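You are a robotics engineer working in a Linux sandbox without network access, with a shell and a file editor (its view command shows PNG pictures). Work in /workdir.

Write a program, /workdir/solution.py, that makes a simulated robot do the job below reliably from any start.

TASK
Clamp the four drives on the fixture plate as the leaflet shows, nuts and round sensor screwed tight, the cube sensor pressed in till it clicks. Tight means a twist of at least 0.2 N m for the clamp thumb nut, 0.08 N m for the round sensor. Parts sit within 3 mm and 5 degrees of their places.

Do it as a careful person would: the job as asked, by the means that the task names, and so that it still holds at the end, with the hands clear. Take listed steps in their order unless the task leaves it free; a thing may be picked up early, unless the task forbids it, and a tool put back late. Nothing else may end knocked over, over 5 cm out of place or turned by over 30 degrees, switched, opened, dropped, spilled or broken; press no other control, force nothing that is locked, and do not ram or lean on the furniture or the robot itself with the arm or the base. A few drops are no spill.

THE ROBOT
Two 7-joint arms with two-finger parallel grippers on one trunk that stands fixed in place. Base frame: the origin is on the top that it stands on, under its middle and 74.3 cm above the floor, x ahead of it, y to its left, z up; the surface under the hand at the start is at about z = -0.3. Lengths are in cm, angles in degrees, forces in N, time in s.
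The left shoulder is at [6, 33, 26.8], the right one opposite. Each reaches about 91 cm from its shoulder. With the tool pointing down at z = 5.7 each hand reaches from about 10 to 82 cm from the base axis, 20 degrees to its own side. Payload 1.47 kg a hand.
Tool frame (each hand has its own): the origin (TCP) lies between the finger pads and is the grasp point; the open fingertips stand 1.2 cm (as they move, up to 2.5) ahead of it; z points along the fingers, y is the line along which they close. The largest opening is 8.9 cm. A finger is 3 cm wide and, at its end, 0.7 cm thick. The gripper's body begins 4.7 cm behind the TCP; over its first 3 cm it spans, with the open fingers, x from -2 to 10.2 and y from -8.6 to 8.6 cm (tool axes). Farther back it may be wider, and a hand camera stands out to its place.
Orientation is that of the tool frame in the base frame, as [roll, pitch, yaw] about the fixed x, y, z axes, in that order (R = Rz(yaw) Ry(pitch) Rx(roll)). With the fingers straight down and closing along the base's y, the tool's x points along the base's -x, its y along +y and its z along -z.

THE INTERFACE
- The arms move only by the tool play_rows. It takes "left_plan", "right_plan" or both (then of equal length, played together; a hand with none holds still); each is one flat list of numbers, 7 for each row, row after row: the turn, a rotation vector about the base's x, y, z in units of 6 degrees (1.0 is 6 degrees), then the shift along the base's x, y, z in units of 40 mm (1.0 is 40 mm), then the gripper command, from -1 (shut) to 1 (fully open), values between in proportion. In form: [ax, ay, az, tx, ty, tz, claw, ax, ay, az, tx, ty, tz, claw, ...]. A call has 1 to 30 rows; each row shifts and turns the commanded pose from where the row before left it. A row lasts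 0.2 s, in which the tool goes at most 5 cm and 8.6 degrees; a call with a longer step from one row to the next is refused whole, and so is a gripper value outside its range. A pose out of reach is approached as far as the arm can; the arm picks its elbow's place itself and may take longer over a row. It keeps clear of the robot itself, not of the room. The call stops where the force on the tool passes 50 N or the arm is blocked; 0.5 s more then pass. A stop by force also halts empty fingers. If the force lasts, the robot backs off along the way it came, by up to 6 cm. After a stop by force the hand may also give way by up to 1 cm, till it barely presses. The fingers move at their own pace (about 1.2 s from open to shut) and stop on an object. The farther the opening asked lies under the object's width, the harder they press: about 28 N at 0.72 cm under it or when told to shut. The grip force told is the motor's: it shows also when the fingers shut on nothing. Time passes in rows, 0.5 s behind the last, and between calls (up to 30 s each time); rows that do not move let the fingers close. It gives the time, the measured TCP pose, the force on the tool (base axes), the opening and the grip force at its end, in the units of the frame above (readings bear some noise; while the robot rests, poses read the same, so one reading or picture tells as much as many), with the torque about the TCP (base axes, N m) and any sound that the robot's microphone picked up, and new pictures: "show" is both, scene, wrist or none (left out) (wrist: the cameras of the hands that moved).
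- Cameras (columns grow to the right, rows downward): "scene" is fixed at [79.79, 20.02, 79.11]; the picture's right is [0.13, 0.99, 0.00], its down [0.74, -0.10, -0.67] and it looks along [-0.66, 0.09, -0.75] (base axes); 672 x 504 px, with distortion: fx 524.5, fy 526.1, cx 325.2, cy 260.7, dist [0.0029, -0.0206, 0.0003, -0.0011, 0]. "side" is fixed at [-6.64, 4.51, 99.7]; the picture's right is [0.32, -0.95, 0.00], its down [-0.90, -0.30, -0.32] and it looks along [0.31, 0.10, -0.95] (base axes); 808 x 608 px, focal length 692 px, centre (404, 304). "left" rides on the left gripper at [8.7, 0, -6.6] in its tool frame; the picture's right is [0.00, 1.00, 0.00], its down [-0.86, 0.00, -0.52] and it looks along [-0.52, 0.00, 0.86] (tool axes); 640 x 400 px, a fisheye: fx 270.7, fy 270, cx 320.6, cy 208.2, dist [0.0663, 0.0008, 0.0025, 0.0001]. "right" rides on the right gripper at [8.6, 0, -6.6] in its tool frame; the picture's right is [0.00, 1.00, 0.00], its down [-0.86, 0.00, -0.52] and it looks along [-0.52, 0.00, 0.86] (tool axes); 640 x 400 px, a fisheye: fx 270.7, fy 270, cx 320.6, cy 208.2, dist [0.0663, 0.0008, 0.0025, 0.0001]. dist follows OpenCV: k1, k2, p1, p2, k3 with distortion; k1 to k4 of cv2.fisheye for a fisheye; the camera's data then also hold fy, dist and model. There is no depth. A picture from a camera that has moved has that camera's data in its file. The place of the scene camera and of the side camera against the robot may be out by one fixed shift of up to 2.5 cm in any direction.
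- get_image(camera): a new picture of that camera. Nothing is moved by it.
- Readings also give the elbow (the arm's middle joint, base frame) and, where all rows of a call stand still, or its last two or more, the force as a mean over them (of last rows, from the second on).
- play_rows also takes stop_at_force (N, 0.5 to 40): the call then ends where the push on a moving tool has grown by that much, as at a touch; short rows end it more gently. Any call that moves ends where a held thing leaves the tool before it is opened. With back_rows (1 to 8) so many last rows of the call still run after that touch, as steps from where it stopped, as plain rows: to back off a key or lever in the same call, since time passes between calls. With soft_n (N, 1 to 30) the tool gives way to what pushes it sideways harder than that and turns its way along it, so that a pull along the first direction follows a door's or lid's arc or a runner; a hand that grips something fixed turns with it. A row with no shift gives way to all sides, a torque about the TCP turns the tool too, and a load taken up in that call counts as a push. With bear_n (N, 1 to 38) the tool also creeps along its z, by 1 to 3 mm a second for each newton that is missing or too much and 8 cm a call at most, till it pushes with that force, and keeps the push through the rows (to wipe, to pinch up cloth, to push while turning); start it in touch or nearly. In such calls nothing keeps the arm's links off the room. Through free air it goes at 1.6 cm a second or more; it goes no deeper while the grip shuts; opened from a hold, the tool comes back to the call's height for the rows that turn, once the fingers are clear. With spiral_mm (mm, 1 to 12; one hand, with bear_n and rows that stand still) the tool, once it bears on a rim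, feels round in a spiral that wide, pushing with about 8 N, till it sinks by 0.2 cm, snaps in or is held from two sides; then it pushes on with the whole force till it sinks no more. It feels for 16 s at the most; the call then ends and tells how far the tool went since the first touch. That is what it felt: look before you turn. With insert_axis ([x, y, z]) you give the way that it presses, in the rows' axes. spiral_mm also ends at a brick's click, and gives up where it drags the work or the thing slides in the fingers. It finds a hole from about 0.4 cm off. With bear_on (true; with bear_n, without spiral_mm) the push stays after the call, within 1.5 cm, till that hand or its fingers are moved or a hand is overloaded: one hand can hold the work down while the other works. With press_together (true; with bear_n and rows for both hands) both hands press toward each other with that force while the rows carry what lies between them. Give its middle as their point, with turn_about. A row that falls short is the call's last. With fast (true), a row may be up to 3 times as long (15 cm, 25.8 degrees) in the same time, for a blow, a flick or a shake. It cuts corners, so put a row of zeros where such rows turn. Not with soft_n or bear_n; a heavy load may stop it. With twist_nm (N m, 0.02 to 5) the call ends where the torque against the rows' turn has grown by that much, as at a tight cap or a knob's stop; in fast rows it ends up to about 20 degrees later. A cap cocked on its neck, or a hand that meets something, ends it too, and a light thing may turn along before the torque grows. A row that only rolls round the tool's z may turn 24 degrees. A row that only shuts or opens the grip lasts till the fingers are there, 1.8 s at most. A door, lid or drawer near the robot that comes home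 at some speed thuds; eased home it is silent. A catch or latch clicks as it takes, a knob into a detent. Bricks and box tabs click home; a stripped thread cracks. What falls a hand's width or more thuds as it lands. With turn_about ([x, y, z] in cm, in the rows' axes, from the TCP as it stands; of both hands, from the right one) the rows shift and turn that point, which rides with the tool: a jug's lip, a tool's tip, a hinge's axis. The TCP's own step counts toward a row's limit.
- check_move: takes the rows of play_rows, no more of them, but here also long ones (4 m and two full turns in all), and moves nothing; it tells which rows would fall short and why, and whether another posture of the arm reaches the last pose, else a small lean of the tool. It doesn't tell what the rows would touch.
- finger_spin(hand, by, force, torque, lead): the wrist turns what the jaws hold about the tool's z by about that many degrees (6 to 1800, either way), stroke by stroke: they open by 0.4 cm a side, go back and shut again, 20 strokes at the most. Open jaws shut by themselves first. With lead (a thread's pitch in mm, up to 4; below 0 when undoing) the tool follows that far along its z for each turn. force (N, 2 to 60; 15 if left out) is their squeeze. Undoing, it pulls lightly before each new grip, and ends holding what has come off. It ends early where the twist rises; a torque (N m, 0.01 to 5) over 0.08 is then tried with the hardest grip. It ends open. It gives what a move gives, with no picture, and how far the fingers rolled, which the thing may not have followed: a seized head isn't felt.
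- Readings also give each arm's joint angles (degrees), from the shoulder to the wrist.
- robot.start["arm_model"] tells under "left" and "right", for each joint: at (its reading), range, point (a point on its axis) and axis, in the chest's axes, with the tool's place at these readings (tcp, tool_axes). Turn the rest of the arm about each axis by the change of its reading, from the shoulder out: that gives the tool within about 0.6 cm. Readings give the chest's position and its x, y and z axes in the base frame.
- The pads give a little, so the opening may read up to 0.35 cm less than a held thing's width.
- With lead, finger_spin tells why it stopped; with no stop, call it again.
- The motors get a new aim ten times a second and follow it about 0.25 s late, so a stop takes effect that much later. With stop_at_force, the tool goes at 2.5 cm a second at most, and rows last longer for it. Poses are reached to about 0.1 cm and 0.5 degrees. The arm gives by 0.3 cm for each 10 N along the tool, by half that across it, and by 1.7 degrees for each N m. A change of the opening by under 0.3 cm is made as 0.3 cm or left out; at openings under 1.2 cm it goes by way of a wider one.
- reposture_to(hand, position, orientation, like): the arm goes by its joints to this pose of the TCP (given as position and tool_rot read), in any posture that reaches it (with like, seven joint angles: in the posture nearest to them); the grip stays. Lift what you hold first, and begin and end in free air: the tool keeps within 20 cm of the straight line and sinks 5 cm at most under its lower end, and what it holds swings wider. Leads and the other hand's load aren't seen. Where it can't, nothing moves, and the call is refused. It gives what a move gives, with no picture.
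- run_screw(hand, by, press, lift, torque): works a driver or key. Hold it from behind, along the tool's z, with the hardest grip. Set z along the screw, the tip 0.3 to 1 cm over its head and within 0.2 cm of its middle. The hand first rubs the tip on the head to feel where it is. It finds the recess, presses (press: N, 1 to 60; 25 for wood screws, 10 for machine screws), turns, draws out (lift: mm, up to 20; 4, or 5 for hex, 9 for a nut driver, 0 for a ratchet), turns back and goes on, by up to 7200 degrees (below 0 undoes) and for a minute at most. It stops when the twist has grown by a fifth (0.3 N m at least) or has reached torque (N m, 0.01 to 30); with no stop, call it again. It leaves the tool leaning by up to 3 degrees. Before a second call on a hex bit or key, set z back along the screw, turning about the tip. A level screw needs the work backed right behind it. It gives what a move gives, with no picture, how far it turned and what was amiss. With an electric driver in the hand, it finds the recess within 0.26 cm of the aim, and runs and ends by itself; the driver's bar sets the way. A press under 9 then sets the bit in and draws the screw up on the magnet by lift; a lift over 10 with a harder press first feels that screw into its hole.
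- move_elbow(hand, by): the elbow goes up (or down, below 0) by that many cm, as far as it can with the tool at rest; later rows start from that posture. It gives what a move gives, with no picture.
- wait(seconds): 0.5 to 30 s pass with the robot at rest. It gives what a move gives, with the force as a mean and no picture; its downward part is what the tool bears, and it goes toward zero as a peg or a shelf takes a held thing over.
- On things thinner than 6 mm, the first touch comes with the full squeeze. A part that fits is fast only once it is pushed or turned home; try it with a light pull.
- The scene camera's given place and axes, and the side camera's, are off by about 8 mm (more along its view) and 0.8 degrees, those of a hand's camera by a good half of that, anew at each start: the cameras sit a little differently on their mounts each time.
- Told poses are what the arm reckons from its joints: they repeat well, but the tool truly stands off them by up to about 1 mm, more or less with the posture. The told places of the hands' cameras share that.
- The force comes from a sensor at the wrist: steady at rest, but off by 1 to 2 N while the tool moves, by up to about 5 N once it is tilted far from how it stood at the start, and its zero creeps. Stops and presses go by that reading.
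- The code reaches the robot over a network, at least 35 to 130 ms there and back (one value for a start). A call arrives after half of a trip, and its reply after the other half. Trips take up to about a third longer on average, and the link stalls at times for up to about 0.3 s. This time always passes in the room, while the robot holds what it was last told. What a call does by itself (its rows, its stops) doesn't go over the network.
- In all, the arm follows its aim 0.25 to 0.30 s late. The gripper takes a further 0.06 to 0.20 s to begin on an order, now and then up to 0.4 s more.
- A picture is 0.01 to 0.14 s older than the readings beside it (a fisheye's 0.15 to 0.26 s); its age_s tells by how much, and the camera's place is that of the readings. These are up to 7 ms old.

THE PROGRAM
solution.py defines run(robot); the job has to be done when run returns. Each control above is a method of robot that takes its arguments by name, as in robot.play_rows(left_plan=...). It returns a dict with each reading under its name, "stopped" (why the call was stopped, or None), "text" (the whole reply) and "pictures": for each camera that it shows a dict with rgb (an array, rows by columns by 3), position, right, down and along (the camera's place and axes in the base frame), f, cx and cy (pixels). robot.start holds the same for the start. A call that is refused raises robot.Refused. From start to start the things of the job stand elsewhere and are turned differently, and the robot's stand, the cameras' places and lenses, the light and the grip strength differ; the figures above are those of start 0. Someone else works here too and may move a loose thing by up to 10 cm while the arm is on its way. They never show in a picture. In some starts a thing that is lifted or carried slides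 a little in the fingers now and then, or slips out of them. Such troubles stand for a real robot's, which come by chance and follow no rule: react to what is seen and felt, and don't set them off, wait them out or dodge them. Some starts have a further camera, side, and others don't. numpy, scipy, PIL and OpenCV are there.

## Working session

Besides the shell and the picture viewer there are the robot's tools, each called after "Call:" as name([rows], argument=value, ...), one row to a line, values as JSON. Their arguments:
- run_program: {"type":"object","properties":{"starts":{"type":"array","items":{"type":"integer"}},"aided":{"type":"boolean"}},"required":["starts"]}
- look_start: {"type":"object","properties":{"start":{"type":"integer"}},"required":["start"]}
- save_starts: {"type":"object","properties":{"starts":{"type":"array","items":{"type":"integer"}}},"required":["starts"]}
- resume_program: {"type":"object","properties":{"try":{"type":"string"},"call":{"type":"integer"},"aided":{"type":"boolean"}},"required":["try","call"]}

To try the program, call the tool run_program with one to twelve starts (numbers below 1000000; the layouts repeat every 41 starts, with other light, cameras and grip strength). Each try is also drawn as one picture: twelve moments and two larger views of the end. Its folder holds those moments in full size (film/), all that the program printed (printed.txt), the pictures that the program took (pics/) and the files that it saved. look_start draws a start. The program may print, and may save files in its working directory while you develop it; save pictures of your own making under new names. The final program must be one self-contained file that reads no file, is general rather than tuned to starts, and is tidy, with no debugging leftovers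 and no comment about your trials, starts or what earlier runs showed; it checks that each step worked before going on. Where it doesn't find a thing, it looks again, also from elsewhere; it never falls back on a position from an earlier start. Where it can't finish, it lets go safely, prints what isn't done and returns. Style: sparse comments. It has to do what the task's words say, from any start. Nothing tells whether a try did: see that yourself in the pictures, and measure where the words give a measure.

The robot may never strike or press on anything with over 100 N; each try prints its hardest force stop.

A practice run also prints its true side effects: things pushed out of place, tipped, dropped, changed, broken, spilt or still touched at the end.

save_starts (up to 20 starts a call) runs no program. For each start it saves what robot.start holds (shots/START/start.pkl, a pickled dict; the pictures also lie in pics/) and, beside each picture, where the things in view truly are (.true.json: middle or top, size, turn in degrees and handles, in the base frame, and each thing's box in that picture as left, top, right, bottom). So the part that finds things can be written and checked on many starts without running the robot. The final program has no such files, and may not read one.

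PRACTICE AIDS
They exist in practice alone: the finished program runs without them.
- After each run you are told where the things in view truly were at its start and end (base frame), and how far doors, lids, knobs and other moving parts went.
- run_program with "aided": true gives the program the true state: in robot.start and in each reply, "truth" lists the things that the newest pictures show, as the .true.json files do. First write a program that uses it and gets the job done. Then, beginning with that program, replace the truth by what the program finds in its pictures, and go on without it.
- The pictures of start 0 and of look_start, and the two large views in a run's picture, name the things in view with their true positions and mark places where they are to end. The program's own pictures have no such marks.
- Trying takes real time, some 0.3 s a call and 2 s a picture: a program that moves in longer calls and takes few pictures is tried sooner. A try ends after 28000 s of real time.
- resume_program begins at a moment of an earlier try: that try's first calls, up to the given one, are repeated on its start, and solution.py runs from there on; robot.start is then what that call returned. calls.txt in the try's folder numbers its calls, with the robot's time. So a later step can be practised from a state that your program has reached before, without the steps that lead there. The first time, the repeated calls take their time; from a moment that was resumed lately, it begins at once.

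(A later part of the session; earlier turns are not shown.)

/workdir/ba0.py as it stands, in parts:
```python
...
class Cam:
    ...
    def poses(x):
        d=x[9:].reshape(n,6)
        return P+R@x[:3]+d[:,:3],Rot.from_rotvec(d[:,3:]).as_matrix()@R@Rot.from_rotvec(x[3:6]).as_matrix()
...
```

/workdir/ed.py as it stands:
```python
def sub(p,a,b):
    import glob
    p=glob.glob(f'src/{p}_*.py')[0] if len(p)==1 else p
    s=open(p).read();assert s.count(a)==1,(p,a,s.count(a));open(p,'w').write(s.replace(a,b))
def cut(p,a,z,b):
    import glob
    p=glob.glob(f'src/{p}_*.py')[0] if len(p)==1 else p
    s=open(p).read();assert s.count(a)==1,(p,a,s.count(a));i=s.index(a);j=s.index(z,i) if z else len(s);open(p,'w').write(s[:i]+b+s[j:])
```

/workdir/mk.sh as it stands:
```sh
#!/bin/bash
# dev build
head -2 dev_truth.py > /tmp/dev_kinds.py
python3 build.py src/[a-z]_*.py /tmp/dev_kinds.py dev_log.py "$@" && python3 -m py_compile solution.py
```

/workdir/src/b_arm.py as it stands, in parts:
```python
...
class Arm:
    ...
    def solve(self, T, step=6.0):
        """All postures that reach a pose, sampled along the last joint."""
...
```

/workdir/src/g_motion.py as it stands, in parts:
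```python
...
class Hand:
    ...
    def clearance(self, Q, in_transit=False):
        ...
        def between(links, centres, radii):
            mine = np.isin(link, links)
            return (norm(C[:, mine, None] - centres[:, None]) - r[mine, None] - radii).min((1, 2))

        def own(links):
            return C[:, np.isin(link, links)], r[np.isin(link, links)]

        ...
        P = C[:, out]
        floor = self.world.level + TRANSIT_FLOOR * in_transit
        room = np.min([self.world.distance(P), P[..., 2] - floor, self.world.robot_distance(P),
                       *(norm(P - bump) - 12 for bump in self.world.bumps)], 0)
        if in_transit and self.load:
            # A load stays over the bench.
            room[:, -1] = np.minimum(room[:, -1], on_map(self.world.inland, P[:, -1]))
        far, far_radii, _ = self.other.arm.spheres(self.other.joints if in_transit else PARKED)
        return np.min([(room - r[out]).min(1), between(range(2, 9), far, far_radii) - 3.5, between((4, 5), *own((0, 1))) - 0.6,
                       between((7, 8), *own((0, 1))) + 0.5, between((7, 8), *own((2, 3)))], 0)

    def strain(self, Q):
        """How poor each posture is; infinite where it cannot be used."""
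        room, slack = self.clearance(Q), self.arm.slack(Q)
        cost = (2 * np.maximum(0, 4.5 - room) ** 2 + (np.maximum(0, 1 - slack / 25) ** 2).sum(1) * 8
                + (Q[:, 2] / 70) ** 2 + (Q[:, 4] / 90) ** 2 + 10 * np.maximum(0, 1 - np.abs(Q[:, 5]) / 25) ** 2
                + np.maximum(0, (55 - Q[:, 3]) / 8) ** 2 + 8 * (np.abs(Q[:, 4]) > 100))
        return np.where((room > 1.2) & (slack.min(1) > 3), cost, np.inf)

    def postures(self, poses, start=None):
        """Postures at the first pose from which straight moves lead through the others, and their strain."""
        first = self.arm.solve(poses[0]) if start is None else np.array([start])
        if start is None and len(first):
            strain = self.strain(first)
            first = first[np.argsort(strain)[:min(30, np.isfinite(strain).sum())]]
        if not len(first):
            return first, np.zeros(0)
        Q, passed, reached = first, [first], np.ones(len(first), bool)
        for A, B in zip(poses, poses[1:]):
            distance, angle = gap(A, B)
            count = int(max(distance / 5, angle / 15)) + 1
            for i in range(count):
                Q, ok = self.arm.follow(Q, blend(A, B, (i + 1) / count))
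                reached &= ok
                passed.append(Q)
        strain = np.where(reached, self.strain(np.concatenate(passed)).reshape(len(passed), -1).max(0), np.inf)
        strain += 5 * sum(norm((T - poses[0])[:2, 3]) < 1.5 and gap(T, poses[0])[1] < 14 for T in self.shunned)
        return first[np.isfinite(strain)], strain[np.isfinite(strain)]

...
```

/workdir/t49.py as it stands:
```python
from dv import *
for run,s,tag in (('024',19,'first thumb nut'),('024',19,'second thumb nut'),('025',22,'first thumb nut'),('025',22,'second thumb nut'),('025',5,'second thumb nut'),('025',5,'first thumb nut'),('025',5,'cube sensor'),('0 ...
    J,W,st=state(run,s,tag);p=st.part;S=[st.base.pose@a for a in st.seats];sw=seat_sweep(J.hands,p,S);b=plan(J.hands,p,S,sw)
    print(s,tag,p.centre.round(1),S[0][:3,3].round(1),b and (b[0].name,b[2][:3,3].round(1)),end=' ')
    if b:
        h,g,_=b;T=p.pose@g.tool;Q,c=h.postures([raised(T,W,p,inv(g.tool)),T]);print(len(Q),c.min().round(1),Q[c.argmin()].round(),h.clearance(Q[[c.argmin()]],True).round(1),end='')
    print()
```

```bash
cd /workdir && sed -n 1,110p src/g_*.py; sed -n '168,$p' src/g_*.py
```

```text
from f_world import *  #dev


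# ---------------------------------------------------------------- moving the arms

PARKED = np.array([-80.0, 12, 0, 70, 0, 105, 0])
TUCKED = np.array([-40.0, 0, 100, 0, 100])
TRANSIT_FLOOR = 8.0


class Trouble(Exception):
    """A step did not go as planned."""


class NoWay(Trouble):
    """An arm cannot get to a pose."""


class Hand:
    """One arm with its gripper and camera."""

    def __init__(self, robot, name, readings, world):
        self.robot, self.name, self.readings, self.world = robot, name, readings, world
        self.arm = Arm(robot.start["arm_model"][name], np.array(robot.start["chest position"]))
        self.other = None
        self.aim, self.asked = self.pose, FULL_OPENING
        self.mount, self.gains = np.eye(4), np.ones(3)
        self.load = self.held = self.load_width = self.sag = None
        self.heard, self.shunned, self.rng = "", [], np.random.default_rng(0)

    def read(self, key):
        return np.array(self.readings[f"{self.name}_{key}"], float)

    @property
    def pose(self):
        return pose(self.read("position"), Rotation.from_euler("xyz", self.read("tool_rot"), degrees=True).as_matrix())

    @property
    def joints(self):
        return self.read("joint angles")

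    @property
    def opening(self):
        return float(self.read("gripper_width"))

    def call(self, control, **arguments):
        reply = getattr(self.robot, control)(**arguments)
        self.readings.update(reply)
        self.heard += "".join(line for line in reply["text"].splitlines() if line.startswith("heard"))
        return reply

    def check_load(self):
        if self.load and self.opening < self.load_width - 0.3:
            part, self.load = self.load, None
            part.last_seen = apply(self.pose @ self.held, part.shape.centre)
            raise Trouble(f"the {part.name} slipped out of the fingers")

    def unload(self, T):
        """Notes that the load now rests in a pose."""
        part, self.load = self.load, None
        part.lay(T)
        return part

    def row(self, T, count=1):
        degrees = Rotation.from_matrix(T[:3, :3] @ self.aim[:3, :3].T).as_rotvec(degrees=True)
        claw = np.clip(2 * self.asked / FULL_OPENING - 1, -1, 1)
        return np.r_[degrees / 6 / count, (T - self.aim)[:3, 3] / 4 / count, claw].tolist()

    def can_reach(self, T):
        return "fall short" not in self.call("check_move", **{f"{self.name}_plan": self.row(T)})["text"]

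    def play(self, T, count, **options):
        """Moves the commanded pose to T in so many rows; tells whether the move ran to its end."""
        start, way, row = self.aim, (T - self.aim)[:3, 3], self.row(T, count)
        for first in range(0, count, 30):
            reply = self.call("play_rows", **{f"{self.name}_plan": row * min(30, count - first)}, **options)
            if "out of reach" in reply["text"] and not reply["stopped"] and np.any(np.array(gap(self.pose, T)) > (0.25, 3)):
                self.aim = self.pose
                raise NoWay(f"the {self.name} arm does not reach {T[:3, 3].round()}")
            if reply["stopped"]:
                share = np.clip((self.pose - start)[:3, 3] @ way / (way @ way + 1e-9), -0.2, 1)
                reached = pose(start[:3, 3] + share * way, blend(start, T, share)[:3, :3])
                self.aim = reached if gap(reached, self.pose)[0] < 0.3 else self.pose
                break
        else:
            self.aim = T
        self.check_load()
        return self.aim is T

    def line(self, T, speed=15.0, **options):
        distance, angle = gap(self.aim, T)
        return self.play(T, int(max(angle / 8, distance / (0.2 * speed))) + 1, **options)

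    def feel(self, T, force=5.0, speed=2.5):
        """Goes straight toward a pose and stops at a touch; tells whether it got there."""
        return self.line(T, speed, stop_at_force=force)

    def grip(self, opening):
        self.asked = min(opening, FULL_OPENING)
        self.play(self.aim, 1)

    def rest(self):
        self.call("wait", seconds=0.5)
        self.check_load()
        return self.read("wrist_force")

    def look(self):
        self.rest()
        return View(self.call("get_image", camera=self.name)["pictures"][self.name], self)

        strain += 5 * sum(norm((T - poses[0])[:2, 3]) < 1.5 and gap(T, poses[0])[1] < 14 for T in self.shunned)
        return first[np.isfinite(strain)], strain[np.isfinite(strain)]

    def route(self, goal):
        """Postures through which the joints can go straight to a goal, or None."""
        start = self.joints
        need = min(1.5, self.clearance(np.array([start, goal]), True).min() - 0.3)

        def free(a, b):
            return self.clearance(np.linspace(a, b, int(np.abs(a - b).max() / 3) + 3), True).min() > need

        if free(start, goal):
            return [goal]
        along, tuck, scatter = self.rng.uniform(0, 1, (3, 1500, 1))
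        vias = start + along * (goal - start)
        vias[:, 1:6] += np.maximum(1.5 * tuck - 0.5, 0) * (TUCKED - vias[:, 1:6])
        vias += self.rng.normal(0, 1, vias.shape) * (3 + 50 * scatter ** 2)
        vias = vias[(self.arm.slack(vias).min(1) > 8) & (self.clearance(vias, True) > 3.5)]
        tips, weight = self.arm.frames(vias)[1][7], 5 if self.load else 1
        vias = vias[np.argsort(sum(norm(vias - q) + weight * norm(tips - self.arm.forward(q)[:3, 3]) for q in (start, goal)))]
        trees = [[start]], [[goal]]
        for via in np.r_[vias[:40], vias[40::3]]:
            links = []
            for tree in trees:
                nearest = tree[:1] + sorted(tree[1:], key=lambda path: norm(path[-1] - via) + 20 * len(path))[:2]
                link = [path + [via] for path in itertools.islice((p for p in nearest if free(p[-1], via)), 1)]
                tree += link
                links += link
            if len(links) == 2:
                return links[0][1:] + links[1][-2::-1]
        return None

    def reposture(self, q):
        """Goes to a posture, in legs short enough for the tool to keep near a straight line."""
        def in_halves():
            return np.abs(self.joints - q).max() > 8 and self.reposture((self.joints + q) / 2) and self.reposture(q)

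        path = self.arm.frames(np.linspace(self.joints, q, 15))[1][7]
        if norm(path - np.linspace(path[0], path[-1], 15)).max() > 16 or path[:, 2].min() < path[[0, -1], 2].min() - 3.5:
            return in_halves()
        start = self.joints
        try:
            if "force" in (self.swing(q)["stopped"] or ""):
                if self.pose[2, 3] > self.world.level + 25:
                    self.world.bumps.append(self.pose[:3, 3])
                self.swing(start)
                raise NoWay(f"the {self.name} arm met something on its way")
        except self.robot.Refused:
            return in_halves()
        return gap(self.arm.forward(q), self.pose)[0] < 0.4 and np.abs(self.joints - q).max() < 15

    def swing(self, q):
        T = self.arm.forward(q)
        angles = Rotation.from_matrix(T[:3, :3]).as_euler("xyz", degrees=True)
        reply = self.call("reposture_to", hand=self.name, position=T[:3, 3].tolist(), orientation=angles.tolist(), like=q.tolist())
        self.aim = T if gap(T, self.pose)[0] < 0.4 else self.pose
        self.check_load()
        return reply

    def go_to(self, goal):
        """Goes to a posture; where the arm settles in another on the way, it goes on from there."""
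        for _ in range(3):
            route = self.route(goal)
            if not route or all(self.reposture(q) for q in route):
                return bool(route)
        return False

    def travel(self, poses):
        """Goes through free air to the first pose, in a posture that suits the straight moves through the others."""
        self.other.park()
        Q, strain = self.postures(poses)
        for _ in range(5):
            if not len(Q):
                break
            best = Q[np.argmin(strain + np.abs(Q - self.joints).max(1) / 60)]
            if self.go_to(best) and all(map(self.can_reach, poses[1:2])):
                return
            unlike = np.abs(Q - best).max(1) > 15
            Q, strain = Q[unlike], strain[unlike]
        self.shunned += [poses[0]] * 4
        raise NoWay(f"the {self.name} arm finds no way to {poses[0][:3, 3].round()}")

    def park(self):
        """Swings the arm out to its own side, clear of the work."""
        goal = np.r_[PARKED[:6], np.clip(self.joints[6], -100, 100)]
        if np.abs(self.joints - goal).max() > 15 and not self.go_to(goal):
            raise NoWay(f"the {self.name} arm cannot leave the work")
```

```bash
cd /workdir && python3 - <<'E'
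from ed import *
sub('g','between((4, 5), *own((0, 1))) - 0.6,','between((4, 5), *own((0, 1))) - 0.2,')
sub('g','between((7, 8), *own((0, 1))) + 0.5,','between((7, 8), *own((0, 1))) + 2.2,')
sub('g','''    def postures(self, poses, start=None):
        """Postures at the first pose from which straight moves lead through the others, and their strain."""
        first = self.arm.solve(poses[0]) if start is None else np.array([start])
        if start is None and len(first):
''','''    def postures(self, poses):
        """Postures at the first pose from which straight moves lead through the others, and their strain."""
        first = self.arm.solve(poses[0])
        if len(first):
''')
E
grep -n "postures(" src/*; ./mk.sh; export OMP_NUM_THREADS=1; time python3 t49.py
```

```text
src/g_motion.py:151:    def postures(self, poses):
src/g_motion.py:238:        Q, strain = self.postures(poses)
src/k_grasps.py:106:    return hand.postures([raised(T, hand.world, part, inv(grasp.tool)), T] + swings(T, 1.3 * sweep)[::6])[1].min(initial=np.inf)
src/m_looking.py:100:                found += itertools.islice((T for T in poses if hand.postures([T])[1].min(initial=np.inf) < 8), 1)
src/m_looking.py:108:            nearest = int(np.argmin([np.abs(hand.postures([T])[0][0] - hand.joints).max() for T in poses]))
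19 first thumb nut [27.7 -0.4  0.7] [25.5 26.3  9.4] ('left', array([25.5, 26.3,  9.4])) 25 0.0 [  58.   -8.   -1.  138.   -0.   50. -114.] [-6.]
19 second thumb nut [10.6 21.   0.1] [27.2 12.1  9.4] ('left', array([39.6, 28.8, -0.9])) 3 7.9 [142. -87. -51. 160. -37. 114.  48.] [1.8]
22 first thumb nut [40.7 -8.7  0.5] [15.6 23.9  9.9] ('left', array([15.6, 23.9,  9.9])) 29 0.0 [ 43.  17.   8. 106.  -3.  57.  12.] [-10.]
22 second thumb nut [ 8.6 -0.9  1.1] [16.4  9.6  9.9] ('left', array([31.2, 10.8, -0.4])) 24 0.1 [ 68. -15.   5. 142.  22.  63.  54.] [-3.]
5 second thumb nut [16.4  5.7  0.5] [28.1  9.4  9.9] ('right', array([28.1,  9.4,  9.9])) 17 0.1 [ 93.  -9. -18. 137.  -3.  51. 102.] [2.7]
5 first thumb nut [ 43.2 -13.    0.5] [28.1 23.9  9.9] ('left', array([28.1, 23.9,  9.9])) 21 0.0 [  45.   27.    8.   92.   -4.   62. -132.] [-10.8]
5 cube sensor [32.6 -9.4  0.4] [28.  16.6  9.9] ('left', array([16.8, -7.2, -0.4])) 14 19.1 [ -29.   16.   69.  134.   65.   44. -126.] [-3.4]
6 cube sensor [35.1 21.8  0.6] [23.3 45.9 10.1] ('left', array([40.2, 44.2,  0.6])) 26 1.9 [ 16. -27.   5. 153.   3.  54.  72.] [2.2]
16 first thumb nut [ 43.4 -15.2   0. ] [27.8 19.8  9.4] ('left', array([27.8, 19.8,  9.4])) 21 0.0 [  58.   31.   -7.   87.    4.   63. -108.] [-8.8]
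16 second thumb nut [12.9  0.5  0. ] [28.   5.2  9.4] ('left', array([16.8, -6. , -0.9])) 23 0.1 [ 83.  -8. -13. 135.  10.  70.  30.] [-6.6]
real	0m39.632s
user	0m39.315s
sys	0m0.308s
```

```bash
cd /workdir && cat src/k_*.py
```

```text
from h_finding import *  #dev


# ---------------------------------------------------------------- choosing grasps

CARRY_HEIGHT = 14.0
SIGHT_LINE = np.linspace((8, 0, -6), (2.5, 0, -0.3), 9)
# How far the hand rolls to either side while it screws a part on, and with how little it can make do.
SWEEPS = {"round": (45, 30, 20, 10), "nut": (30,)}


class Grasp:
    """A pose of the tool in a part's frame, given by where the fingertips end."""

    def __init__(self, tip, approach, closing, width, spare, cost, tolerance=0.35):
        self.tool = pose(tip - approach * tip_reach(width), np.c_[np.cross(closing, approach), closing, approach])
        self.width, self.opening, self.cost, self.tolerance = width, min(width + spare, FULL_OPENING), cost, tolerance


# For upright parts: ways round, width, lowest height of the pads, spare opening, shifts along the pads, leans.
ANY_WAY = tuple(range(0, 360, 30))
HOLDS = {
    "comb": ((0, 180), 2.0, 1.1, (1.2, 0.7), (0, -2.6, 2.6), (0, -15, 15, -30, 30)),
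    "bar": ((0, 180), 3.0, 0.25, (1.2, 0.7), (0, -2.5, 2.5), (0, -12, 12, -25, 25)),
    "sleeve": (ANY_WAY, 1.8, 4.6, (1.2,), (0,), (0, -20, 20)),
    "nut": (ANY_WAY, 2.66, 0.5, (1.2, 0.7), (0,), (0,)),
    "round": (ANY_WAY, 1.6, 1.0, (1.2,), (0,), (0,)),
    "cube": ((0, 90, 180, 270), 1.6, 0.75, (1.2,), (0,), (0,)),
    **dict.fromkeys(DRIVES, ((90, 270), 0.7, 4.7, (0.65,), (0, -2, 2), (0, -15, 15, -30, 30))),
}


def upright_grasps(part):
    ways, width, floor, spares, offsets, leans = HOLDS[part.kind]
    for way, spare, offset, lean in itertools.product(ways, spares, offsets, np.radians(leans)):
        along, closing = turn(Z, way)[:3, :2].T
        yield Grasp(along * (offset + 0.7 * np.sin(lean)) + Z * (floor + 1.5 * abs(np.sin(lean))),
                    along * np.sin(lean) - Z * np.cos(lean), closing, width, spare,
                    1.2 * abs(offset) + 8 * abs(lean) + 3 * (spares[0] - spare))


def extent(shape, direction):
    reach = shape.corners @ direction
    return reach.min(), reach.max()


def turning_grasps(part, up, new_up):
    """Slanted grasps with which a part can be set down on another side."""
    (floor, top), (new_floor, new_top) = extent(part.shape, up), extent(part.shape, new_up)
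    closing = np.cross(new_up, up)
    sides = extent(part.shape, closing)
    for side, slant, cost in ((1, 34, 0), (1, 27, 1.5), (-1, 56, 0.5), (-1, 63, 2)):
        s, c = np.sin(np.radians(slant)), np.cos(np.radians(slant))
        tip = (closing * np.mean(sides) + up * max(floor + 0.25 + 1.5 * s, (floor + top) / 2 - c, top - 3.5)
               + new_up * max(new_floor + 0.2 + 1.5 * c, (new_floor + new_top) / 2 - 1.5 * s - c))
        yield Grasp(tip, -c * up - s * new_up, side * closing, np.ptp(sides), 1.2, cost)


def shifting_grasps(part, up):
    """Grasps that need only be good enough to carry a part, as it lies, to a better spot."""
    shape = part.shape
    first = X if abs(up[2]) > 0.5 else Z
    floor, top = extent(shape, up)
    for way in ANY_WAY if shape.is_round and abs(up[2]) > 0.5 else (0, 90, 180, 270):
        along = apply(turn(up, way), first)
        closing = np.cross(up, along)
        sides, ends = extent(shape, closing), extent(shape, along)
        if np.ptp(sides) > 7.5:
            continue
        for depth, offset, lean in itertools.product((2.2, 0.9), (0, -1, 1), np.radians((0, -20, 20, -40, 40))):
            out = offset * np.clip(0.3 * np.ptp(ends), 1.0, 4.0)
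            tip = (along * (np.mean(ends) + out + 0.7 * np.sin(lean)) + closing * np.mean(sides)
                   + up * (max(floor + 0.2, top - depth) + 1.5 * abs(np.sin(lean))))
            yield Grasp(tip, along * np.sin(lean) - up * np.cos(lean), closing, np.ptp(sides), 0.9,
                        2 * abs(offset) + 8 * abs(lean) + 2 * (depth < 1) + 3 * abs(closing[2]), min(0.7, np.ptp(sides) / 2))


def raised(T, world, part=None, held=None):
    """The pose straight above at which the fingers, and what they hold, pass over everything."""
    lowest = T[2, 3] - 2.5 if part is None else apply(T @ held, part.shape.corners)[:, 2].min()
    return shift(z=max(world.level + CARRY_HEIGHT - lowest, 0)) @ T


def crowding(world, T, grasp, without):
    """How tight the hand sits between other things; infinite where it does not fit."""
    cost = 0.0
    for P, least, ample, lowest in zip(hand_points((grasp.width, grasp.opening)), (0.12, 0.45), (0.6, 1.5), (0.0, 0.7)):
        P = apply(T, P)
        room = min(world.distance(P, without, 2.0).min(), world.robot_distance(P[::2]).min() - 0.2,
                   world.berth_distance(P).min())
        if room < least or P[:, 2].min() < world.level + lowest:
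            return np.inf
        cost += 5 * max(0, 1 - room / ample) ** 2
    return cost + 2 * (world.part_distance(apply(T, SIGHT_LINE), without).min() < 0.6)


def swings(T, sweep):
    return [T @ turn(Z, a) for a in np.linspace(-sweep, sweep, 7)] if sweep else [T]


def tightness(hand, part, grasp, T, sweep):
    return max(crowding(hand.world, swing, grasp, [part]) for swing in swings(T, sweep))


def arm_strain(hand, part, grasp, T, sweep):
    return hand.postures([raised(T, hand.world, part, inv(grasp.tool)), T] + swings(T, 1.3 * sweep)[::6])[1].min(initial=np.inf)


def seat_sweep(hands, part, seats):
    """The widest of a part's sweeps for which there is room at a seat; None if no hand gets there."""
    for sweep, grasp, seat in itertools.product(SWEEPS.get(part.kind, [0]), upright_grasps(part), seats):
        T = seat @ grasp.tool
        if np.isfinite(tightness(hands[0], part, grasp, T, sweep)):
            if any(np.isfinite(arm_strain(hand, part, grasp, T, sweep)) for hand in hands):
                return sweep
    return None


def choose(hands, part, grasps, goals, sweep=0, sequel=None):
    """The best hand, grasp and goal for bringing a part to one of the goals (pose, cost), or None.

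    Without `sequel`, which tells the cost of going on from a goal, the first that works is taken.
    """
    world, options, known = hands[0].world, [], {}
    goals = [(goal, extra + gap(part.pose, goal)[1] / 150) for goal, extra in goals]
    for grasp in grasps:
        cost = grasp.cost + crowding(world, part.pose @ grasp.tool, grasp, [part])
        if np.isfinite(cost):
            options += [(cost + extra + i + 2 * len(hand.shunned), hand, grasp, goal)
                        for goal, extra in goals for i, hand in enumerate(hands)]

    def once(measure, hand, grasp, T, roll):
        key = (measure, hand, grasp.opening, roll, *T.round(2).ravel())
        if key not in known:
            known[key] = measure(hand, part, grasp, T, roll)
        return known[key]

    best, least, sequels = None, np.inf, {}
    for cost, hand, grasp, goal in sorted(options, key=lambda option: option[0]):
        for measure, user, where, roll in ((arm_strain, hand, part.pose, 0), (tightness, hands[0], goal, sweep),
                                           (arm_strain, hand, goal, sweep)):
            if cost < least - 1:
                cost += once(measure, user, grasp, where @ grasp.tool, roll)
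        if cost < least - 1:
            if not sequel:
                return hand, grasp, goal
            if id(goal) not in sequels:
                sequels[id(goal)] = sequel(goal)
            if cost + sequels[id(goal)] < least:
                best, least = (hand, grasp, goal), cost + sequels[id(goal)]
    return best


def next_sides(shape, up):
    """The sides to turn up next, on the shortest way to upright."""
    def can_turn(a, b):
        return abs(a @ b) < 0.5 and np.ptp(extent(shape, np.cross(a, b))) < 7.5

    return [Z] if can_turn(up, Z) else [side for side in SIDES if can_turn(up, side) and can_turn(side, Z)]


def bench_goals(world, part, up):
    """Poses on free spots of the bench with the given side up, and their costs."""
    P = on_grid(world.level + 0.3)[::3, ::3].reshape(-1, 3)
    room = np.min([on_map(world.bare, P) - 1, world.part_distance(P, [part], 8.0), world.robot_distance(P) - 5, P[:, 0] - 10], 0)
    cost = 0.7 * (8 - room) + norm(P - part.last_seen) / 15
    spots, goals = [], []
    for i in np.argsort(np.where(room > 2.5, cost, np.inf))[:np.sum(room > 2.5)]:
        if len(spots) < 8 and all(norm(P[i] - P[j]) > 5 for j in spots):
            spots.append(i)
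    for i, yaw in itertools.product(spots, ANY_WAY):
        T = flat(*P[i, :2], world.level, yaw) @ resting(part.shape, up)
        body = apply(T, part.shape.skin[::5])
        if min(world.distance(body, [part]).min(), on_map(world.bare, body).min()) > 1.2:
            goals.append((T, cost[i]))
    return goals


def plan(hands, part, seats, sweep, look_ahead=True):
    """The next move toward a seat: into it, onto another side, or else to a spot with more room."""
    world, up = hands[0].world, side_up(part.pose)

    def sequel(goal):
        if any(goal is seat for seat in seats):
            return 0
        with part.imagined(goal):
            move = plan(hands, part, seats, sweep, False)
        return 3 * crowding(world, goal @ move[1].tool, move[1], [part]) if move else np.inf

    def moves():
        if up is Z:
            yield upright_grasps(part), [(seat, 0) for seat in seats], sweep
        else:
            for side in next_sides(part.shape, up):
                yield turning_grasps(part, up, side), bench_goals(world, part, side), 0
        if look_ahead:
            elsewhere = [goal for goal in bench_goals(world, part, up) if np.any(np.array(gap(goal[0], part.pose)) > (3, 20))]
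            yield shifting_grasps(part, up), elsewhere, 0

    return next(filter(None, (choose(hands, part, *move, look_ahead and sequel) for move in moves())), None)


def plan_tow(hands, plate, part, seats):
    """A short slide of the plate, by a stud, that gives the hand more room at a part's seats on it."""
    world, here, stud = hands[0].world, plate.pose, np.array([STUD_X, 0, 6.0])

    def sweep_at(T):
        with plate.imagined(T):
            return seat_sweep(hands, part, [T @ seat for seat in seats[:3]]) or 0

    def room_at(T):
        P = apply(T, plate.shape.skin[::3])
        return min(world.distance(P, [plate]).min(), world.robot_distance(P).min(), on_map(world.bare, P).min(), 0.4)

    goals, sweep_now, room_now = [], sweep_at(here), room_at(here)
    for way, length in itertools.product(ANY_WAY, (1.5, 2.5, 3.8)):
        slide = length * turn(Z, way)[:3, 0]
        # Towed from aside its middle, the plate may swing round the stud.
        ends = [here @ pose(slide) @ about(stud, turn(Z, rate * slide[1])) for rate in (0, 4.7)]
        sweep = min(map(room_at, ends)) > room_now - 0.2 and min(map(sweep_at, ends))
        if sweep > sweep_now:
            goals.append((ends[0], length + abs(slide[1]) / 2 - sweep / 2))
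    return choose(hands, plate, [Grasp(stud, -Z, turn(Z, way)[:3, 1], 0.8, 1.6, 0) for way in ANY_WAY], goals, 0, lambda goal: 0)
```

```bash
cd /workdir && cat src/n_*.py
```

```text
from m_looking import *  #dev


# ---------------------------------------------------------------- doing the job

# Where a seat may be from where it is seen: along the pads, across them, and turned (as a shift of the part's ends).
SEAT_ERRORS = np.stack(np.mgrid[-15:16, -15:16, -4:5], -1) / 30
# Torque, lead in mm, most turns.
THREADS = {"round": (0.12, 0.6, 7), "nut": (0.3, 1.1, 11)}
MOST_PUSH = 44.0


def likeliest_seat(touches, lever):
    """The seat error that best explains where, and how high up on a rim or its chamfer, a part has touched."""
    errors = np.abs(SEAT_ERRORS[..., None, :] - touches[:, :3])
    away = np.maximum(errors[..., 0], errors[..., 1] + errors[..., 2])
    heights = np.clip(touches[:, 3] - np.median(touches[:, 3]), -0.3, 0.3)
    odds = (1 + norm(SEAT_ERRORS / (0.26, 0.26, 1.1 * lever)) ** 2) ** -3 * np.prod(1 - 0.85 * np.exp(-(away / 0.09) ** 4), -1)
    odds *= sum(np.exp(-200 * len(touches) * np.var(heights - np.minimum(away, chamfer), -1)) for chamfer in (0, 0.15, 0.3))
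    return SEAT_ERRORS.reshape(-1, 3)[ndimage.gaussian_filter(odds, 1.5, mode="constant").argmax()]


class Job:
    def __init__(self, robot):
        self.world, readings = World(), dict(robot.start)
        self.hands = left, right = [Hand(robot, name, readings, self.world) for name in HANDS]
        left.other, right.other = right, left
        self.plate = Part("plate", "fixture plate")
        self.steps = leaflet_steps(self.plate)
        self.world.parts += [self.plate] + [step.part for step in self.steps]
        self.scout = Scout(self.world, self.hands, self.plate)
        self.towed = False

    def above(self, hand, T):
        return raised(T, self.world, hand.load, hand.held)

    def withdraw(self, hand):
        """Rises from the work; an empty hand first slackens its fingers."""
        high = self.above(hand, hand.aim)
        if gap(high, hand.aim)[0] > 0.1:
            if not hand.load and hand.asked < hand.opening - 0.2:
                hand.grip(hand.opening + 0.7)
            hand.line(high, 8)

    def reach(self, hand, part, grasp):
        """Follows a part by sight till the fingers hold it."""
        def hover():
            return raised(part.pose @ grasp.tool, self.world, part, inv(grasp.tool))

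        hand.grip(grasp.opening)
        hand.travel([hover(), part.pose @ grasp.tool])
        views = [hand.look()]
        if not self.scout.follow(part, views, 0.25):
            raise Trouble(f"the {part.name} is no longer where it was")
        out = part.pose[:3, :3] @ side_up(part.pose)
        near = pose(4 * out) @ part.pose @ grasp.tool
        if not hand.feel(near):
            raise Trouble(f"something is in the way of the {part.name}")
        views.append(hand.look())
        before = part.centre
        if not self.scout.follow(part, views[1:], 0.25) or norm(part.centre - before) > 0.3:
            raise Trouble(f"the {part.name} is no longer where it was")
        self.scout.follow(part, views, 0.08)
        T = part.pose @ grasp.tool
        if not hand.feel(T) and gap(hand.pose, T)[0] > 0.3:
            raise Trouble(f"the fingers do not get round the {part.name}")
        miss = untwist(inv(hand.pose) @ T) * [1, 0, 1, 0, 1, 0]
        hand.grip(0)
        if abs(hand.opening - grasp.width) > grasp.tolerance:
            raise Trouble(f"the fingers did not close on the {part.name}")
        hand.load, hand.held, hand.load_width = part, twist(miss) @ inv(grasp.tool), hand.opening
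        origin, part.pose, hand.sag = part.pose, None, -hand.pose[2, :3]
        return origin

    def lift(self, hand):
        if not hand.feel(shift(z=2.5) @ hand.aim, 38):
            raise Trouble(f"the {hand.load.name} is stuck")
        self.withdraw(hand)

    def bring(self, hand, place, base, entry, sweep=0):
        """Carries the load to just over a place, given on a base part or else in the room; gives the tool's pose for it."""
        part = hand.load

        def target():
            return (base.pose @ place if base else place) @ inv(hand.held)

        def carry():
            hand.travel([self.above(hand, target()), target()] + swings(target(), 1.3 * sweep)[::6])
            return hand.look()

        views = [carry()]
        if base and not self.scout.follow(self.plate, views, 0.2):
            self.scout.locate(self.plate)
            views = [carry()]
        self.scout.sight_load(hand, views[0])
        if not hand.feel(shift(z=entry + 0.8) @ target()):
            raise Trouble(f"something is in the way of the {part.name}")
        views.append(hand.look())
        self.scout.sight_load(hand, views[1])
        if base and not self.scout.follow(base, views, 0.12 if base is self.plate else 0.05):
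            raise Trouble(f"the {base.name} is no longer where it was")
        return target()

    def offer(self, hand, T, entry):
        """Lowers the load till it touches, and tries again a little aside while it only meets the rim."""
        part, threaded = hand.load, entry and hand.load.kind in THREADS
        seat = flat(*(T @ hand.held)[:3, 3], yaw_of(T))
        tool, lever = inv(seat) @ T, np.radians(part.shape.half[:2].max())
        guess, bias, touches = np.zeros(3), np.zeros(3), []
        while len(touches) < (14 if entry else 2):
            x, y, ends = guess + bias
            aimed = seat @ flat(x, y, 0, ends / lever) @ tool
            hand.feel(shift(z=max(hand.aim[2, 3] - T[2, 3], 0)) @ aimed, 8)
            hand.feel(shift(z=-0.5) @ aimed, 7 if len(touches) > 1 else 4, 2.5 if entry > 5 else 1.5)
            # Once past the rim, it is only rubbing on its guide.
            for force in (9, 12, 15):
                if not threaded and 0.3 < (hand.pose - T)[2, 3] < entry - 0.6:
                    hand.feel(shift(z=-0.2) @ aimed, force, 1.5)
            at = inv(seat) @ hand.pose @ inv(tool)
            touches.append([at[0, 3], at[1, 3], yaw_of(at) * lever, at[2, 3]])
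            if threaded:
                hand.line(shift(z=-0.15) @ hand.aim)
            elif at[2, 3] < (min(entry - 0.06, 1.1) if entry else 0.6):
                return
            # A thread that has taken holds the part down.
            if not hand.feel(shift(z=0.6) @ hand.aim, 4 if threaded else 10, 1.5) and threaded and at[2, 3] < entry + 0.3:
                return
            bias -= np.clip(touches[-1][:3] - guess, -0.1, 0.1) * [0.5, 0.5, 0]
            guess = likeliest_seat(np.array(touches), lever)
        raise Trouble(f"the {part.name} does not go into its seat")

    def leave(self, hand, part, opening, on_plate=False):
        """Opens, draws back, and tells whether the part is seen to stay in the pose expected."""
        hand.grip(opening)
        hand.feel(shift(z=4) @ hand.aim, 8)
        view = hand.look()
        if on_plate:
            self.scout.follow(self.plate, [view], 0.15)
        stays = self.scout.follow(part, [view], 0.1, 0.2)
        self.withdraw(hand)
        return stays

    def set_down(self, hand, grasp, place):
        part = hand.load
        entry = 2.0 if part.kind in HOLDER_FLOORS and side_up(place) is Z else 0.0
        self.offer(hand, self.bring(hand, place, None, entry), entry)
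        if not self.leave(hand, hand.unload(place), grasp.opening):
            raise Trouble(f"the {part.name} did not stay as it was set down")

    def tow(self, hand, grasp, goal):
        """Slides the plate over the bench by a stud."""
        slide = (goal - self.plate.pose)[:3, 3]
        self.reach(hand, self.plate, grasp)
        self.towed = True
        try:
            hand.feel(pose(slide) @ hand.aim, 20, 1.5)
        finally:
            hand.load = None
            self.plate.lay(self.world.settled(self.plate, hand.aim @ hand.held))
            hand.grip(grasp.opening)
        self.withdraw(hand)
        stud = grasp.tool[:3, 3]
        self.scout.locate(self.plate, [self.plate.pose @ about(stud, turn(Z, angle)) for angle in range(-18, 19, 3)])

    def screw(self, hand, part, sweep):
        """Turns a part till it is tight; the round sensor in single strokes, which keep the hand off the stud."""
        torque, lead, turns = THREADS[part.kind]
        middle, rolled = hand.aim, 0.0
        while rolled < 360 * turns:
            stroke = 1080
            if part.kind == "round":
                stroke = 2 * sweep if rolled else sweep
                if rolled:
                    hand.line(pose(hand.aim[:3, 3], (middle @ turn(Z, -sweep))[:3, :3]))
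            reply = hand.call("finger_spin", hand=hand.name, by=stroke, torque=torque, lead=lead)
            hand.aim, hand.asked = hand.pose, hand.opening
            if reply["stopped"]:
                return "torque asked" in reply["stopped"]
            rolled += max(float(reply.get("fingers rolled", stroke)), 30)
        return False

    def press(self, hand):
        """Pushes ever harder till a click is heard, steering out the side force so that the push stays straight."""
        start, zero = hand.aim, hand.rest()
        for push in np.r_[np.arange(5, MOST_PUSH, 3), [MOST_PUSH] * 3]:
            if clicked(hand) or hand.pose[2, 3] < start[2, 3] - 0.35:
                break
            if not hand.line(pose((hand.rest() - zero - push * Z) * [0.022, 0.022, 0.035]) @ hand.aim):
                break
        hand.line(pose(hand.pose[:3, 3], start[:3, :3]), 3)
        return clicked(hand)

    def seat(self, hand, grasp, step, T):
        part, hand.heard = step.part, ""
        self.offer(hand, T, step.entry)
        hand.unload(T @ hand.held)
        if part.kind in THREADS:
            step.fastened = self.screw(hand, part, step.sweep)
        elif part.kind == "cube":
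            step.fastened = self.press(hand) or self.press_from_above(hand, grasp, part)
        if not (self.leave(hand, part, max(grasp.opening, hand.asked), part.kind in FASTENED) and step.sits()):
            raise Trouble(f"the {part.name} is not seen in its seat")
        if not step.fastened:
            raise Trouble(f"the {part.name} is not fast yet")

    def press_from_above(self, hand, grasp, cube):
        """Presses with the fingertips on the cube's top, to either side of its pin."""
        hand.grip(grasp.opening)
        hand.feel(shift(z=2) @ hand.aim)
        hand.grip(0.9)
        return not hand.feel(shift(z=-2) @ hand.aim, 4, 1.0) and self.press(hand)

    def advance(self, step):
        """Makes the next move that brings a part toward its seat."""
        part, seats = step.part, [step.base.pose @ seat for seat in step.seats]
        started = part.kind in FASTENED and step.sits(step.entry)
        step.sweep = seat_sweep(self.hands, part, [part.pose] if started else seats)
        if part.kind == "round" and (step.sweep or 0) < 20 and not (started or self.towed):
            move = plan_tow(self.hands, self.plate, part, step.seats)
            if move:
                self.hands.sort(key=lambda hand: hand is not move[0])
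                return self.tow(*move)
        if step.sweep is None:
            raise Trouble(f"no hand can get at the seat of the {part.name}")
        move = plan(self.hands, part, [part.pose] if started else seats, step.sweep, not started)
        if not move:
            raise Trouble(f"no hand can get at the {part.name}")
        hand, grasp, goal = move
        self.hands.sort(key=lambda other: other is not hand)
        seat, at = next((own for own, T in zip(step.seats, seats) if T is goal), None), part.pose
        step.hunches = [at]
        try:
            step.hunches = [self.reach(hand, part, grasp)]
            if started:
                return self.seat(hand, grasp, step, shift(z=seats[0][2, 3] - at[2, 3]) @ hand.aim)
            self.lift(hand)
            at = goal
            if seat is None:
                return self.set_down(hand, grasp, goal)
            self.seat(hand, grasp, step, self.bring(hand, seat, step.base, step.entry, step.sweep))
        except Trouble:
            hand.shunned.append(at @ grasp.tool)
            self.put_back(hand, grasp, step.hunches[0])
            raise

    def put_back(self, hand, grasp, origin):
        """Frees a hand of its load: where that came from, on a free spot, or at last straight below."""
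        if hand.load:
            spots = sorted(bench_goals(self.world, hand.load, side_up(origin)), key=lambda goal: goal[1] + gap(goal[0], origin)[1] / 30)
            places = (T for T, _ in spots if np.isfinite(crowding(self.world, T @ inv(hand.held), grasp, [])))
            for place in [origin, *itertools.islice(places, 4)]:
                if hand.load:
                    with contextlib.suppress(Trouble):
                        self.withdraw(hand)
                        self.set_down(hand, grasp, place)
        self.drop_gently(hand)

    def drop_gently(self, hand):
        if hand.load:
            hand.feel(shift(z=self.world.level - hand.aim[2, 3]) @ hand.aim)
            self.leave(hand, hand.unload(hand.pose @ hand.held), hand.opening + 0.7)

    def do(self, step):
        part, troubles, unsure = step.part, 0, False
        for hand in self.hands:
            hand.shunned = []
        for _ in range(14):
            try:
                if unsure or part.pose is None:
                    seat = step.base.pose @ step.seats[0]
                    self.scout.locate(part, step.hunches + [seat, shift(z=min(step.entry, 1.0)) @ seat])
                    unsure = False
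                if step.fastened and step.sits():
                    return self.scout.build_in(step)
                self.advance(step)
            except Trouble as trouble:
                print(f"Trying again: {trouble}.")
                troubles, unsure = troubles + 1, True
                with contextlib.suppress(NoWay):
                    self.withdraw(self.hands[0])
                if troubles > 6:
                    raise
        raise Trouble(f"the {part.name} does not get to its seat")

    def clear_away(self):
        for hand in self.hands:
            for action in (self.drop_gently, self.withdraw, Hand.park):
                with contextlib.suppress(Trouble):
                    action(hand)


def clicked(hand):
    return "snap" in hand.heard or "click" in hand.heard


def run(robot):
    job = Job(robot)
    try:
        job.scout.survey()
        for step in job.steps:
            job.do(step)
    except (Trouble, robot.Refused) as trouble:
        print(f"Stopping: {trouble}.")
    finally:
        job.clear_away()
    left = [step.part.name for step in job.steps if step.part not in job.scout.built]
    print("Not done: " + ", ".join(left) + "." if left else "The fixture is built.")
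```

```bash
cd /workdir && export OMP_NUM_THREADS=1; (python3 t37.py $(seq 0 2 40) > /tmp/t37a.txt 2>&1 &) ; (python3 t37.py $(seq 1 2 39) > /tmp/t37b.txt 2>&1 &) ; cat src/m_*.py
```

```text
from k_grasps import *  #dev


# ---------------------------------------------------------------- the leaflet's steps

FASTENED = ("round", "nut", "cube")


class Step:
    """A part, its seat on another part, the ways round that it fits, and how far over the seat it meets its guide."""

    def __init__(self, part, base, seat, ways, entry):
        self.part, self.base, self.entry = part, base, entry
        self.seats = [seat @ turn(Z, way) for way in ways]
        self.fastened = part.kind not in FASTENED
        self.hunches, self.sweep = [], 0

    def misfit(self):
        """How far the part is beside its seat, over it, and turned from it."""
        places = [inv(self.base.pose @ seat) @ self.part.pose for seat in self.seats]
        angle = tilt_of(places[0]) if self.part.shape.is_round else min(gap(np.eye(4), T)[1] for T in places)
        return norm(places[0][:2, 3]), places[0][2, 3], angle

    def sits(self, height=0.3):
        aside, over, angle = self.misfit()
        return aside < 0.3 and -0.4 < over < (0.5 if self.part.kind == "cube" and self.fastened else height) and angle < 5


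def leaflet_steps(plate):
    bar, bar_seat = Part("bar", "clamp bar"), SLEEVE_SEAT + SLEEVE_LENGTH
    pairs = (("first", -1), ("second", 1))
    return [
        Step(Part("round", "round sensor"), plate, shift(*BOSS, BOSS_TOP), range(0, 360, 10), BOSS_STUD_TOP - BOSS_TOP),
        *(Step(Part("comb", f"{nth} comb"), plate, flat(0, side * POCKET_Y, POCKET_FLOOR, 90 + 90 * side), [0], RIM_TOP - POCKET_FLOOR)
          for nth, side in pairs),
        *(Step(Part(colour, f"{colour} drive"), plate, shift(x, 0, POCKET_FLOOR + SLOT_FLOOR), [0], 3 - SLOT_FLOOR)
          for colour, x in zip(DRIVES, SLOTS)),
        *(Step(Part("sleeve", f"{nth} sleeve"), plate, shift(side * STUD_X, 0, SLEEVE_SEAT), ANY_WAY, STUD_TOP - SLEEVE_SEAT)
          for nth, side in pairs),
        Step(bar, plate, shift(z=bar_seat), (0, 180), STUD_TOP - bar_seat),
        *(Step(Part("nut", f"{nth} thumb nut"), plate, shift(side * STUD_X, 0, bar_seat + BAR_THICKNESS), ANY_WAY,
               STUD_TOP - bar_seat - BAR_THICKNESS) for nth, side in pairs),
        Step(Part("cube", "cube sensor"), bar, shift(z=BAR_THICKNESS), (0, 90, 180, 270), CLIP_TOP - BAR_THICKNESS),
    ]


# ---------------------------------------------------------------- keeping track of the parts

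# Where each camera goes for the first look round: x, y, z, heading, lean.
SURVEY = {
    "right": [(26, -12, 36, 10, 12), (26, -4, 36, -70, 14), (45, -8, 36, 180, 5), (34, 12, 34, 120, 8), (22, 2, 34, 60, 14)],
    "left": [(28, 60, 38, 10, 12), (33, 44, 38, -85, 14), (46, 40, 38, 180, 5), (44, 16, 36, 160, 5), (32, 16, 36, 80, 14),
             (24, 8, 36, -10, 12)],
}


def camera_pose(x, y, z, heading, lean):
    return flat(x, y, z, heading) @ DOWN @ turn(Y, lean) @ shift(-8.6, 0, 6.5)


class Scout:
    """Finds the parts, and finds them again when they are not where they were."""

    def __init__(self, world, hands, plate):
        self.world, self.hands, self.plate = world, hands, plate
        self.built, self.assembly = [], plate.shape

    def build_in(self, step):
        """From now on a part goes along with the plate, and helps to show where that is."""
        part = step.part
        part.lay(min((step.base.pose @ seat for seat in step.seats), key=lambda T: gap(T, part.pose)[1]))
        self.built.append(part)
        if part.kind not in FASTENED:
            self.assembly = Shape(self.assembly.solids + [s.moved(inv(self.plate.pose) @ part.pose) for s in part.shape.solids], 0.25)

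    def tour(self):
        views = []
        for name, stations in SURVEY.items():
            hand = next(hand for hand in self.hands if hand.name == name)
            for station in stations:
                with contextlib.suppress(NoWay):
                    hand.travel([camera_pose(*station)])
                    views.append(self.open_look(hand))
        return views

    @staticmethod
    def open_look(hand):
        if not hand.load and hand.asked < FULL_OPENING:
            hand.grip(FULL_OPENING)
        return hand.look()

    def circle(self, point, count=4):
        """Views of a place from several sides."""
        def stations(hand):
            found = []
            for heading in range(-180, 180, 45):
                out = turn(Z, heading)[:2, 0]
                poses = (camera_pose(*(point[:2] - radius * out), self.world.level + 27, heading, 6) for radius in (15, 10, 4))
                poses = (raised(T, self.world, hand.load, hand.held) for T in poses)
                found += itertools.islice((T for T in poses if hand.postures([T])[1].min(initial=np.inf) < 8), 1)
            return hand, found

        loaded = [hand for hand in self.hands if hand.load]
        hand, poses = max(map(stations, loaded or self.hands), key=lambda option: min(len(option[1]), 6))
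        poses = [poses[i] for i in sorted({i * len(poses) // count for i in range(count * bool(poses))})]
        views = []
        while poses:
            nearest = int(np.argmin([np.abs(hand.postures([T])[0][0] - hand.joints).max() for T in poses]))
            with contextlib.suppress(NoWay):
                hand.travel([poses.pop(nearest)])
                views.append(self.open_look(hand))
        return views

    def survey(self):
        world, views = self.world, self.tour()
        calibrate(views)
        outline_bench(Census(views, world))
        end = GRID[world.bench, 1].max()
        if end > 55:
            views += self.circle(np.array([28, end - 13]))
        census = Census(views, world)
        outline_bench(census)
        if not census.find(self.plate, [Z], [0.0]):
            self.locate(self.plate)
        census = Census(views, world)
        for kind, stock in STOCK.items():
            full, holder = Part(f"full {kind}", kind), Part(kind, kind)
            world.parts.append(holder)
            if census.find(full, [Z], [0.0]):
                holder.lay(full.pose)
                for item, place in stock:
                    next(p for p in world.parts if p.kind == item and p.pose is None).lay(full.pose @ place)
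        for part in sorted(world.parts, key=lambda p: -p.shape.half.max()):
            if part.pose is None and not census.find(part, LOOKS[part.kind][2][:1], [0.0, BOARD_TOP]):
                census.find(part, LOOKS[part.kind][2], ANY_FLOOR)
        map_bench(census)

    def fit(self, part, views, T, aside, up=0.0):
        size, up = part.shape.half.max(), max(up, 0.005 if is_level(T) else 0.08)
        tilt = min(4.0, 30 * up / size)
        shape, others = part.shape, self.world.around(part) + [view.load for view in views[-1:] if view.load]
        if part is self.plate:
            shape, others = self.assembly, [other for other in others if other[0] not in self.built]
        spread = leeway(aside, up, tilt, min(8.0, 50 * aside / size))
        return Fit(best_views(views, part.shape, T, others, 4), shape, T, spread, others)

    def follow(self, part, views, aside, up=0.0):
        """Refines a resting part's pose; tells whether the views show it there."""
        fit = self.fit(part, views, part.pose, aside, up)
        if fit.evidence < 6 or not confirms(part, fit):
            return False
        self.move(part, fit.pose)
        return True

    def move(self, part, T):
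        """Notes a new pose; what is built on the plate goes along with it."""
        T = self.world.settled(part, T)
        for rider in self.built if part is self.plate else []:
            rider.lay(T @ inv(part.pose) @ rider.pose)
        part.lay(T)

    def review(self, sought, views, near, hunches):
        """Checks the loose parts round a place, and searches the views for those that are gone."""
        world, gone = self.world, {}
        for part in world.parts:
            loose = part not in self.built and part.pose is not None
            if part is sought or loose and (near is None or norm((part.centre - near)[:2]) < 16):
                poses = [T for T in [part.pose] + (hunches if part is sought else []) if T is not None]
                best = max((self.fit(part, views, T, 0.25, 0.3 * (part is sought)) for T in poses),
                           key=lambda fit: likeness(part, fit), default=None)
                if best and best.evidence > 15 and confirms(part, best):
                    self.move(part, best.pose)
                elif part is sought or best.evidence > 40:
                    gone[part], part.pose = part.pose, None
        census = Census(views, world)
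        for part, old in sorted(gone.items(), key=lambda item: -item[0].shape.half.max()):
            found = census.find(part, LOOKS[part.kind][2], ANY_FLOOR, None if near is None else part.last_seen)
            if part is self.plate and old is not None:
                new, part.pose = part.pose, old
                self.move(part, new if found else old)
            gone[part] = found
        if gone.get(sought, True) and sought is not self.plate:
            sought.lay(settle_double(views, sought, sought.pose, world.around(sought)).pose)
        return gone.get(sought, True)

    def locate(self, part, hunches=()):
        """Looks for a part round where it was last seen, then all over the bench."""
        near = part.last_seen
        if near is not None:
            views = self.circle(near)
            if len(views) > 1 and self.review(part, views, near, list(hunches)):
                return
        if any(hand.load for hand in self.hands) or not self.review(part, self.tour(), None, list(hunches)):
            raise Trouble(f"the {part.name} is not to be seen")

    def sight_load(self, hand, view):
        """Refines how the held part sits between the pads, where its weight can make it slide."""
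        shape, T, axes = hand.load.shape, view.tool @ hand.held, view.tool[:3, :3]
        close = Fit([view], shape, T, leeway((0.06, 0.03), 0.01, (0.1, 0.4), 0.2, axes))
        spread = leeway((0.06, 0.01), 0.06, (0.1, 1.5), 0.1, axes)
        wide = Fit([view], shape, pose(0.2 * axes @ hand.sag) @ close.pose, np.c_[spread, np.r_[0.3 * axes @ hand.sag, 0, 0, 0]])
        slid = wide.edges > close.edges + 0.03 and wide.total > close.total
        best = wide if slid else close
        if best.edges < 0.4:
            best = Fit([view], shape, T, leeway((0.35, 0.02), 0.35, (0.2, 7), 0.2, axes))
        if best.edges > 0.4:
            hand.held = inv(view.tool) @ best.pose
        self.note = close, wide, slid  #dev
```

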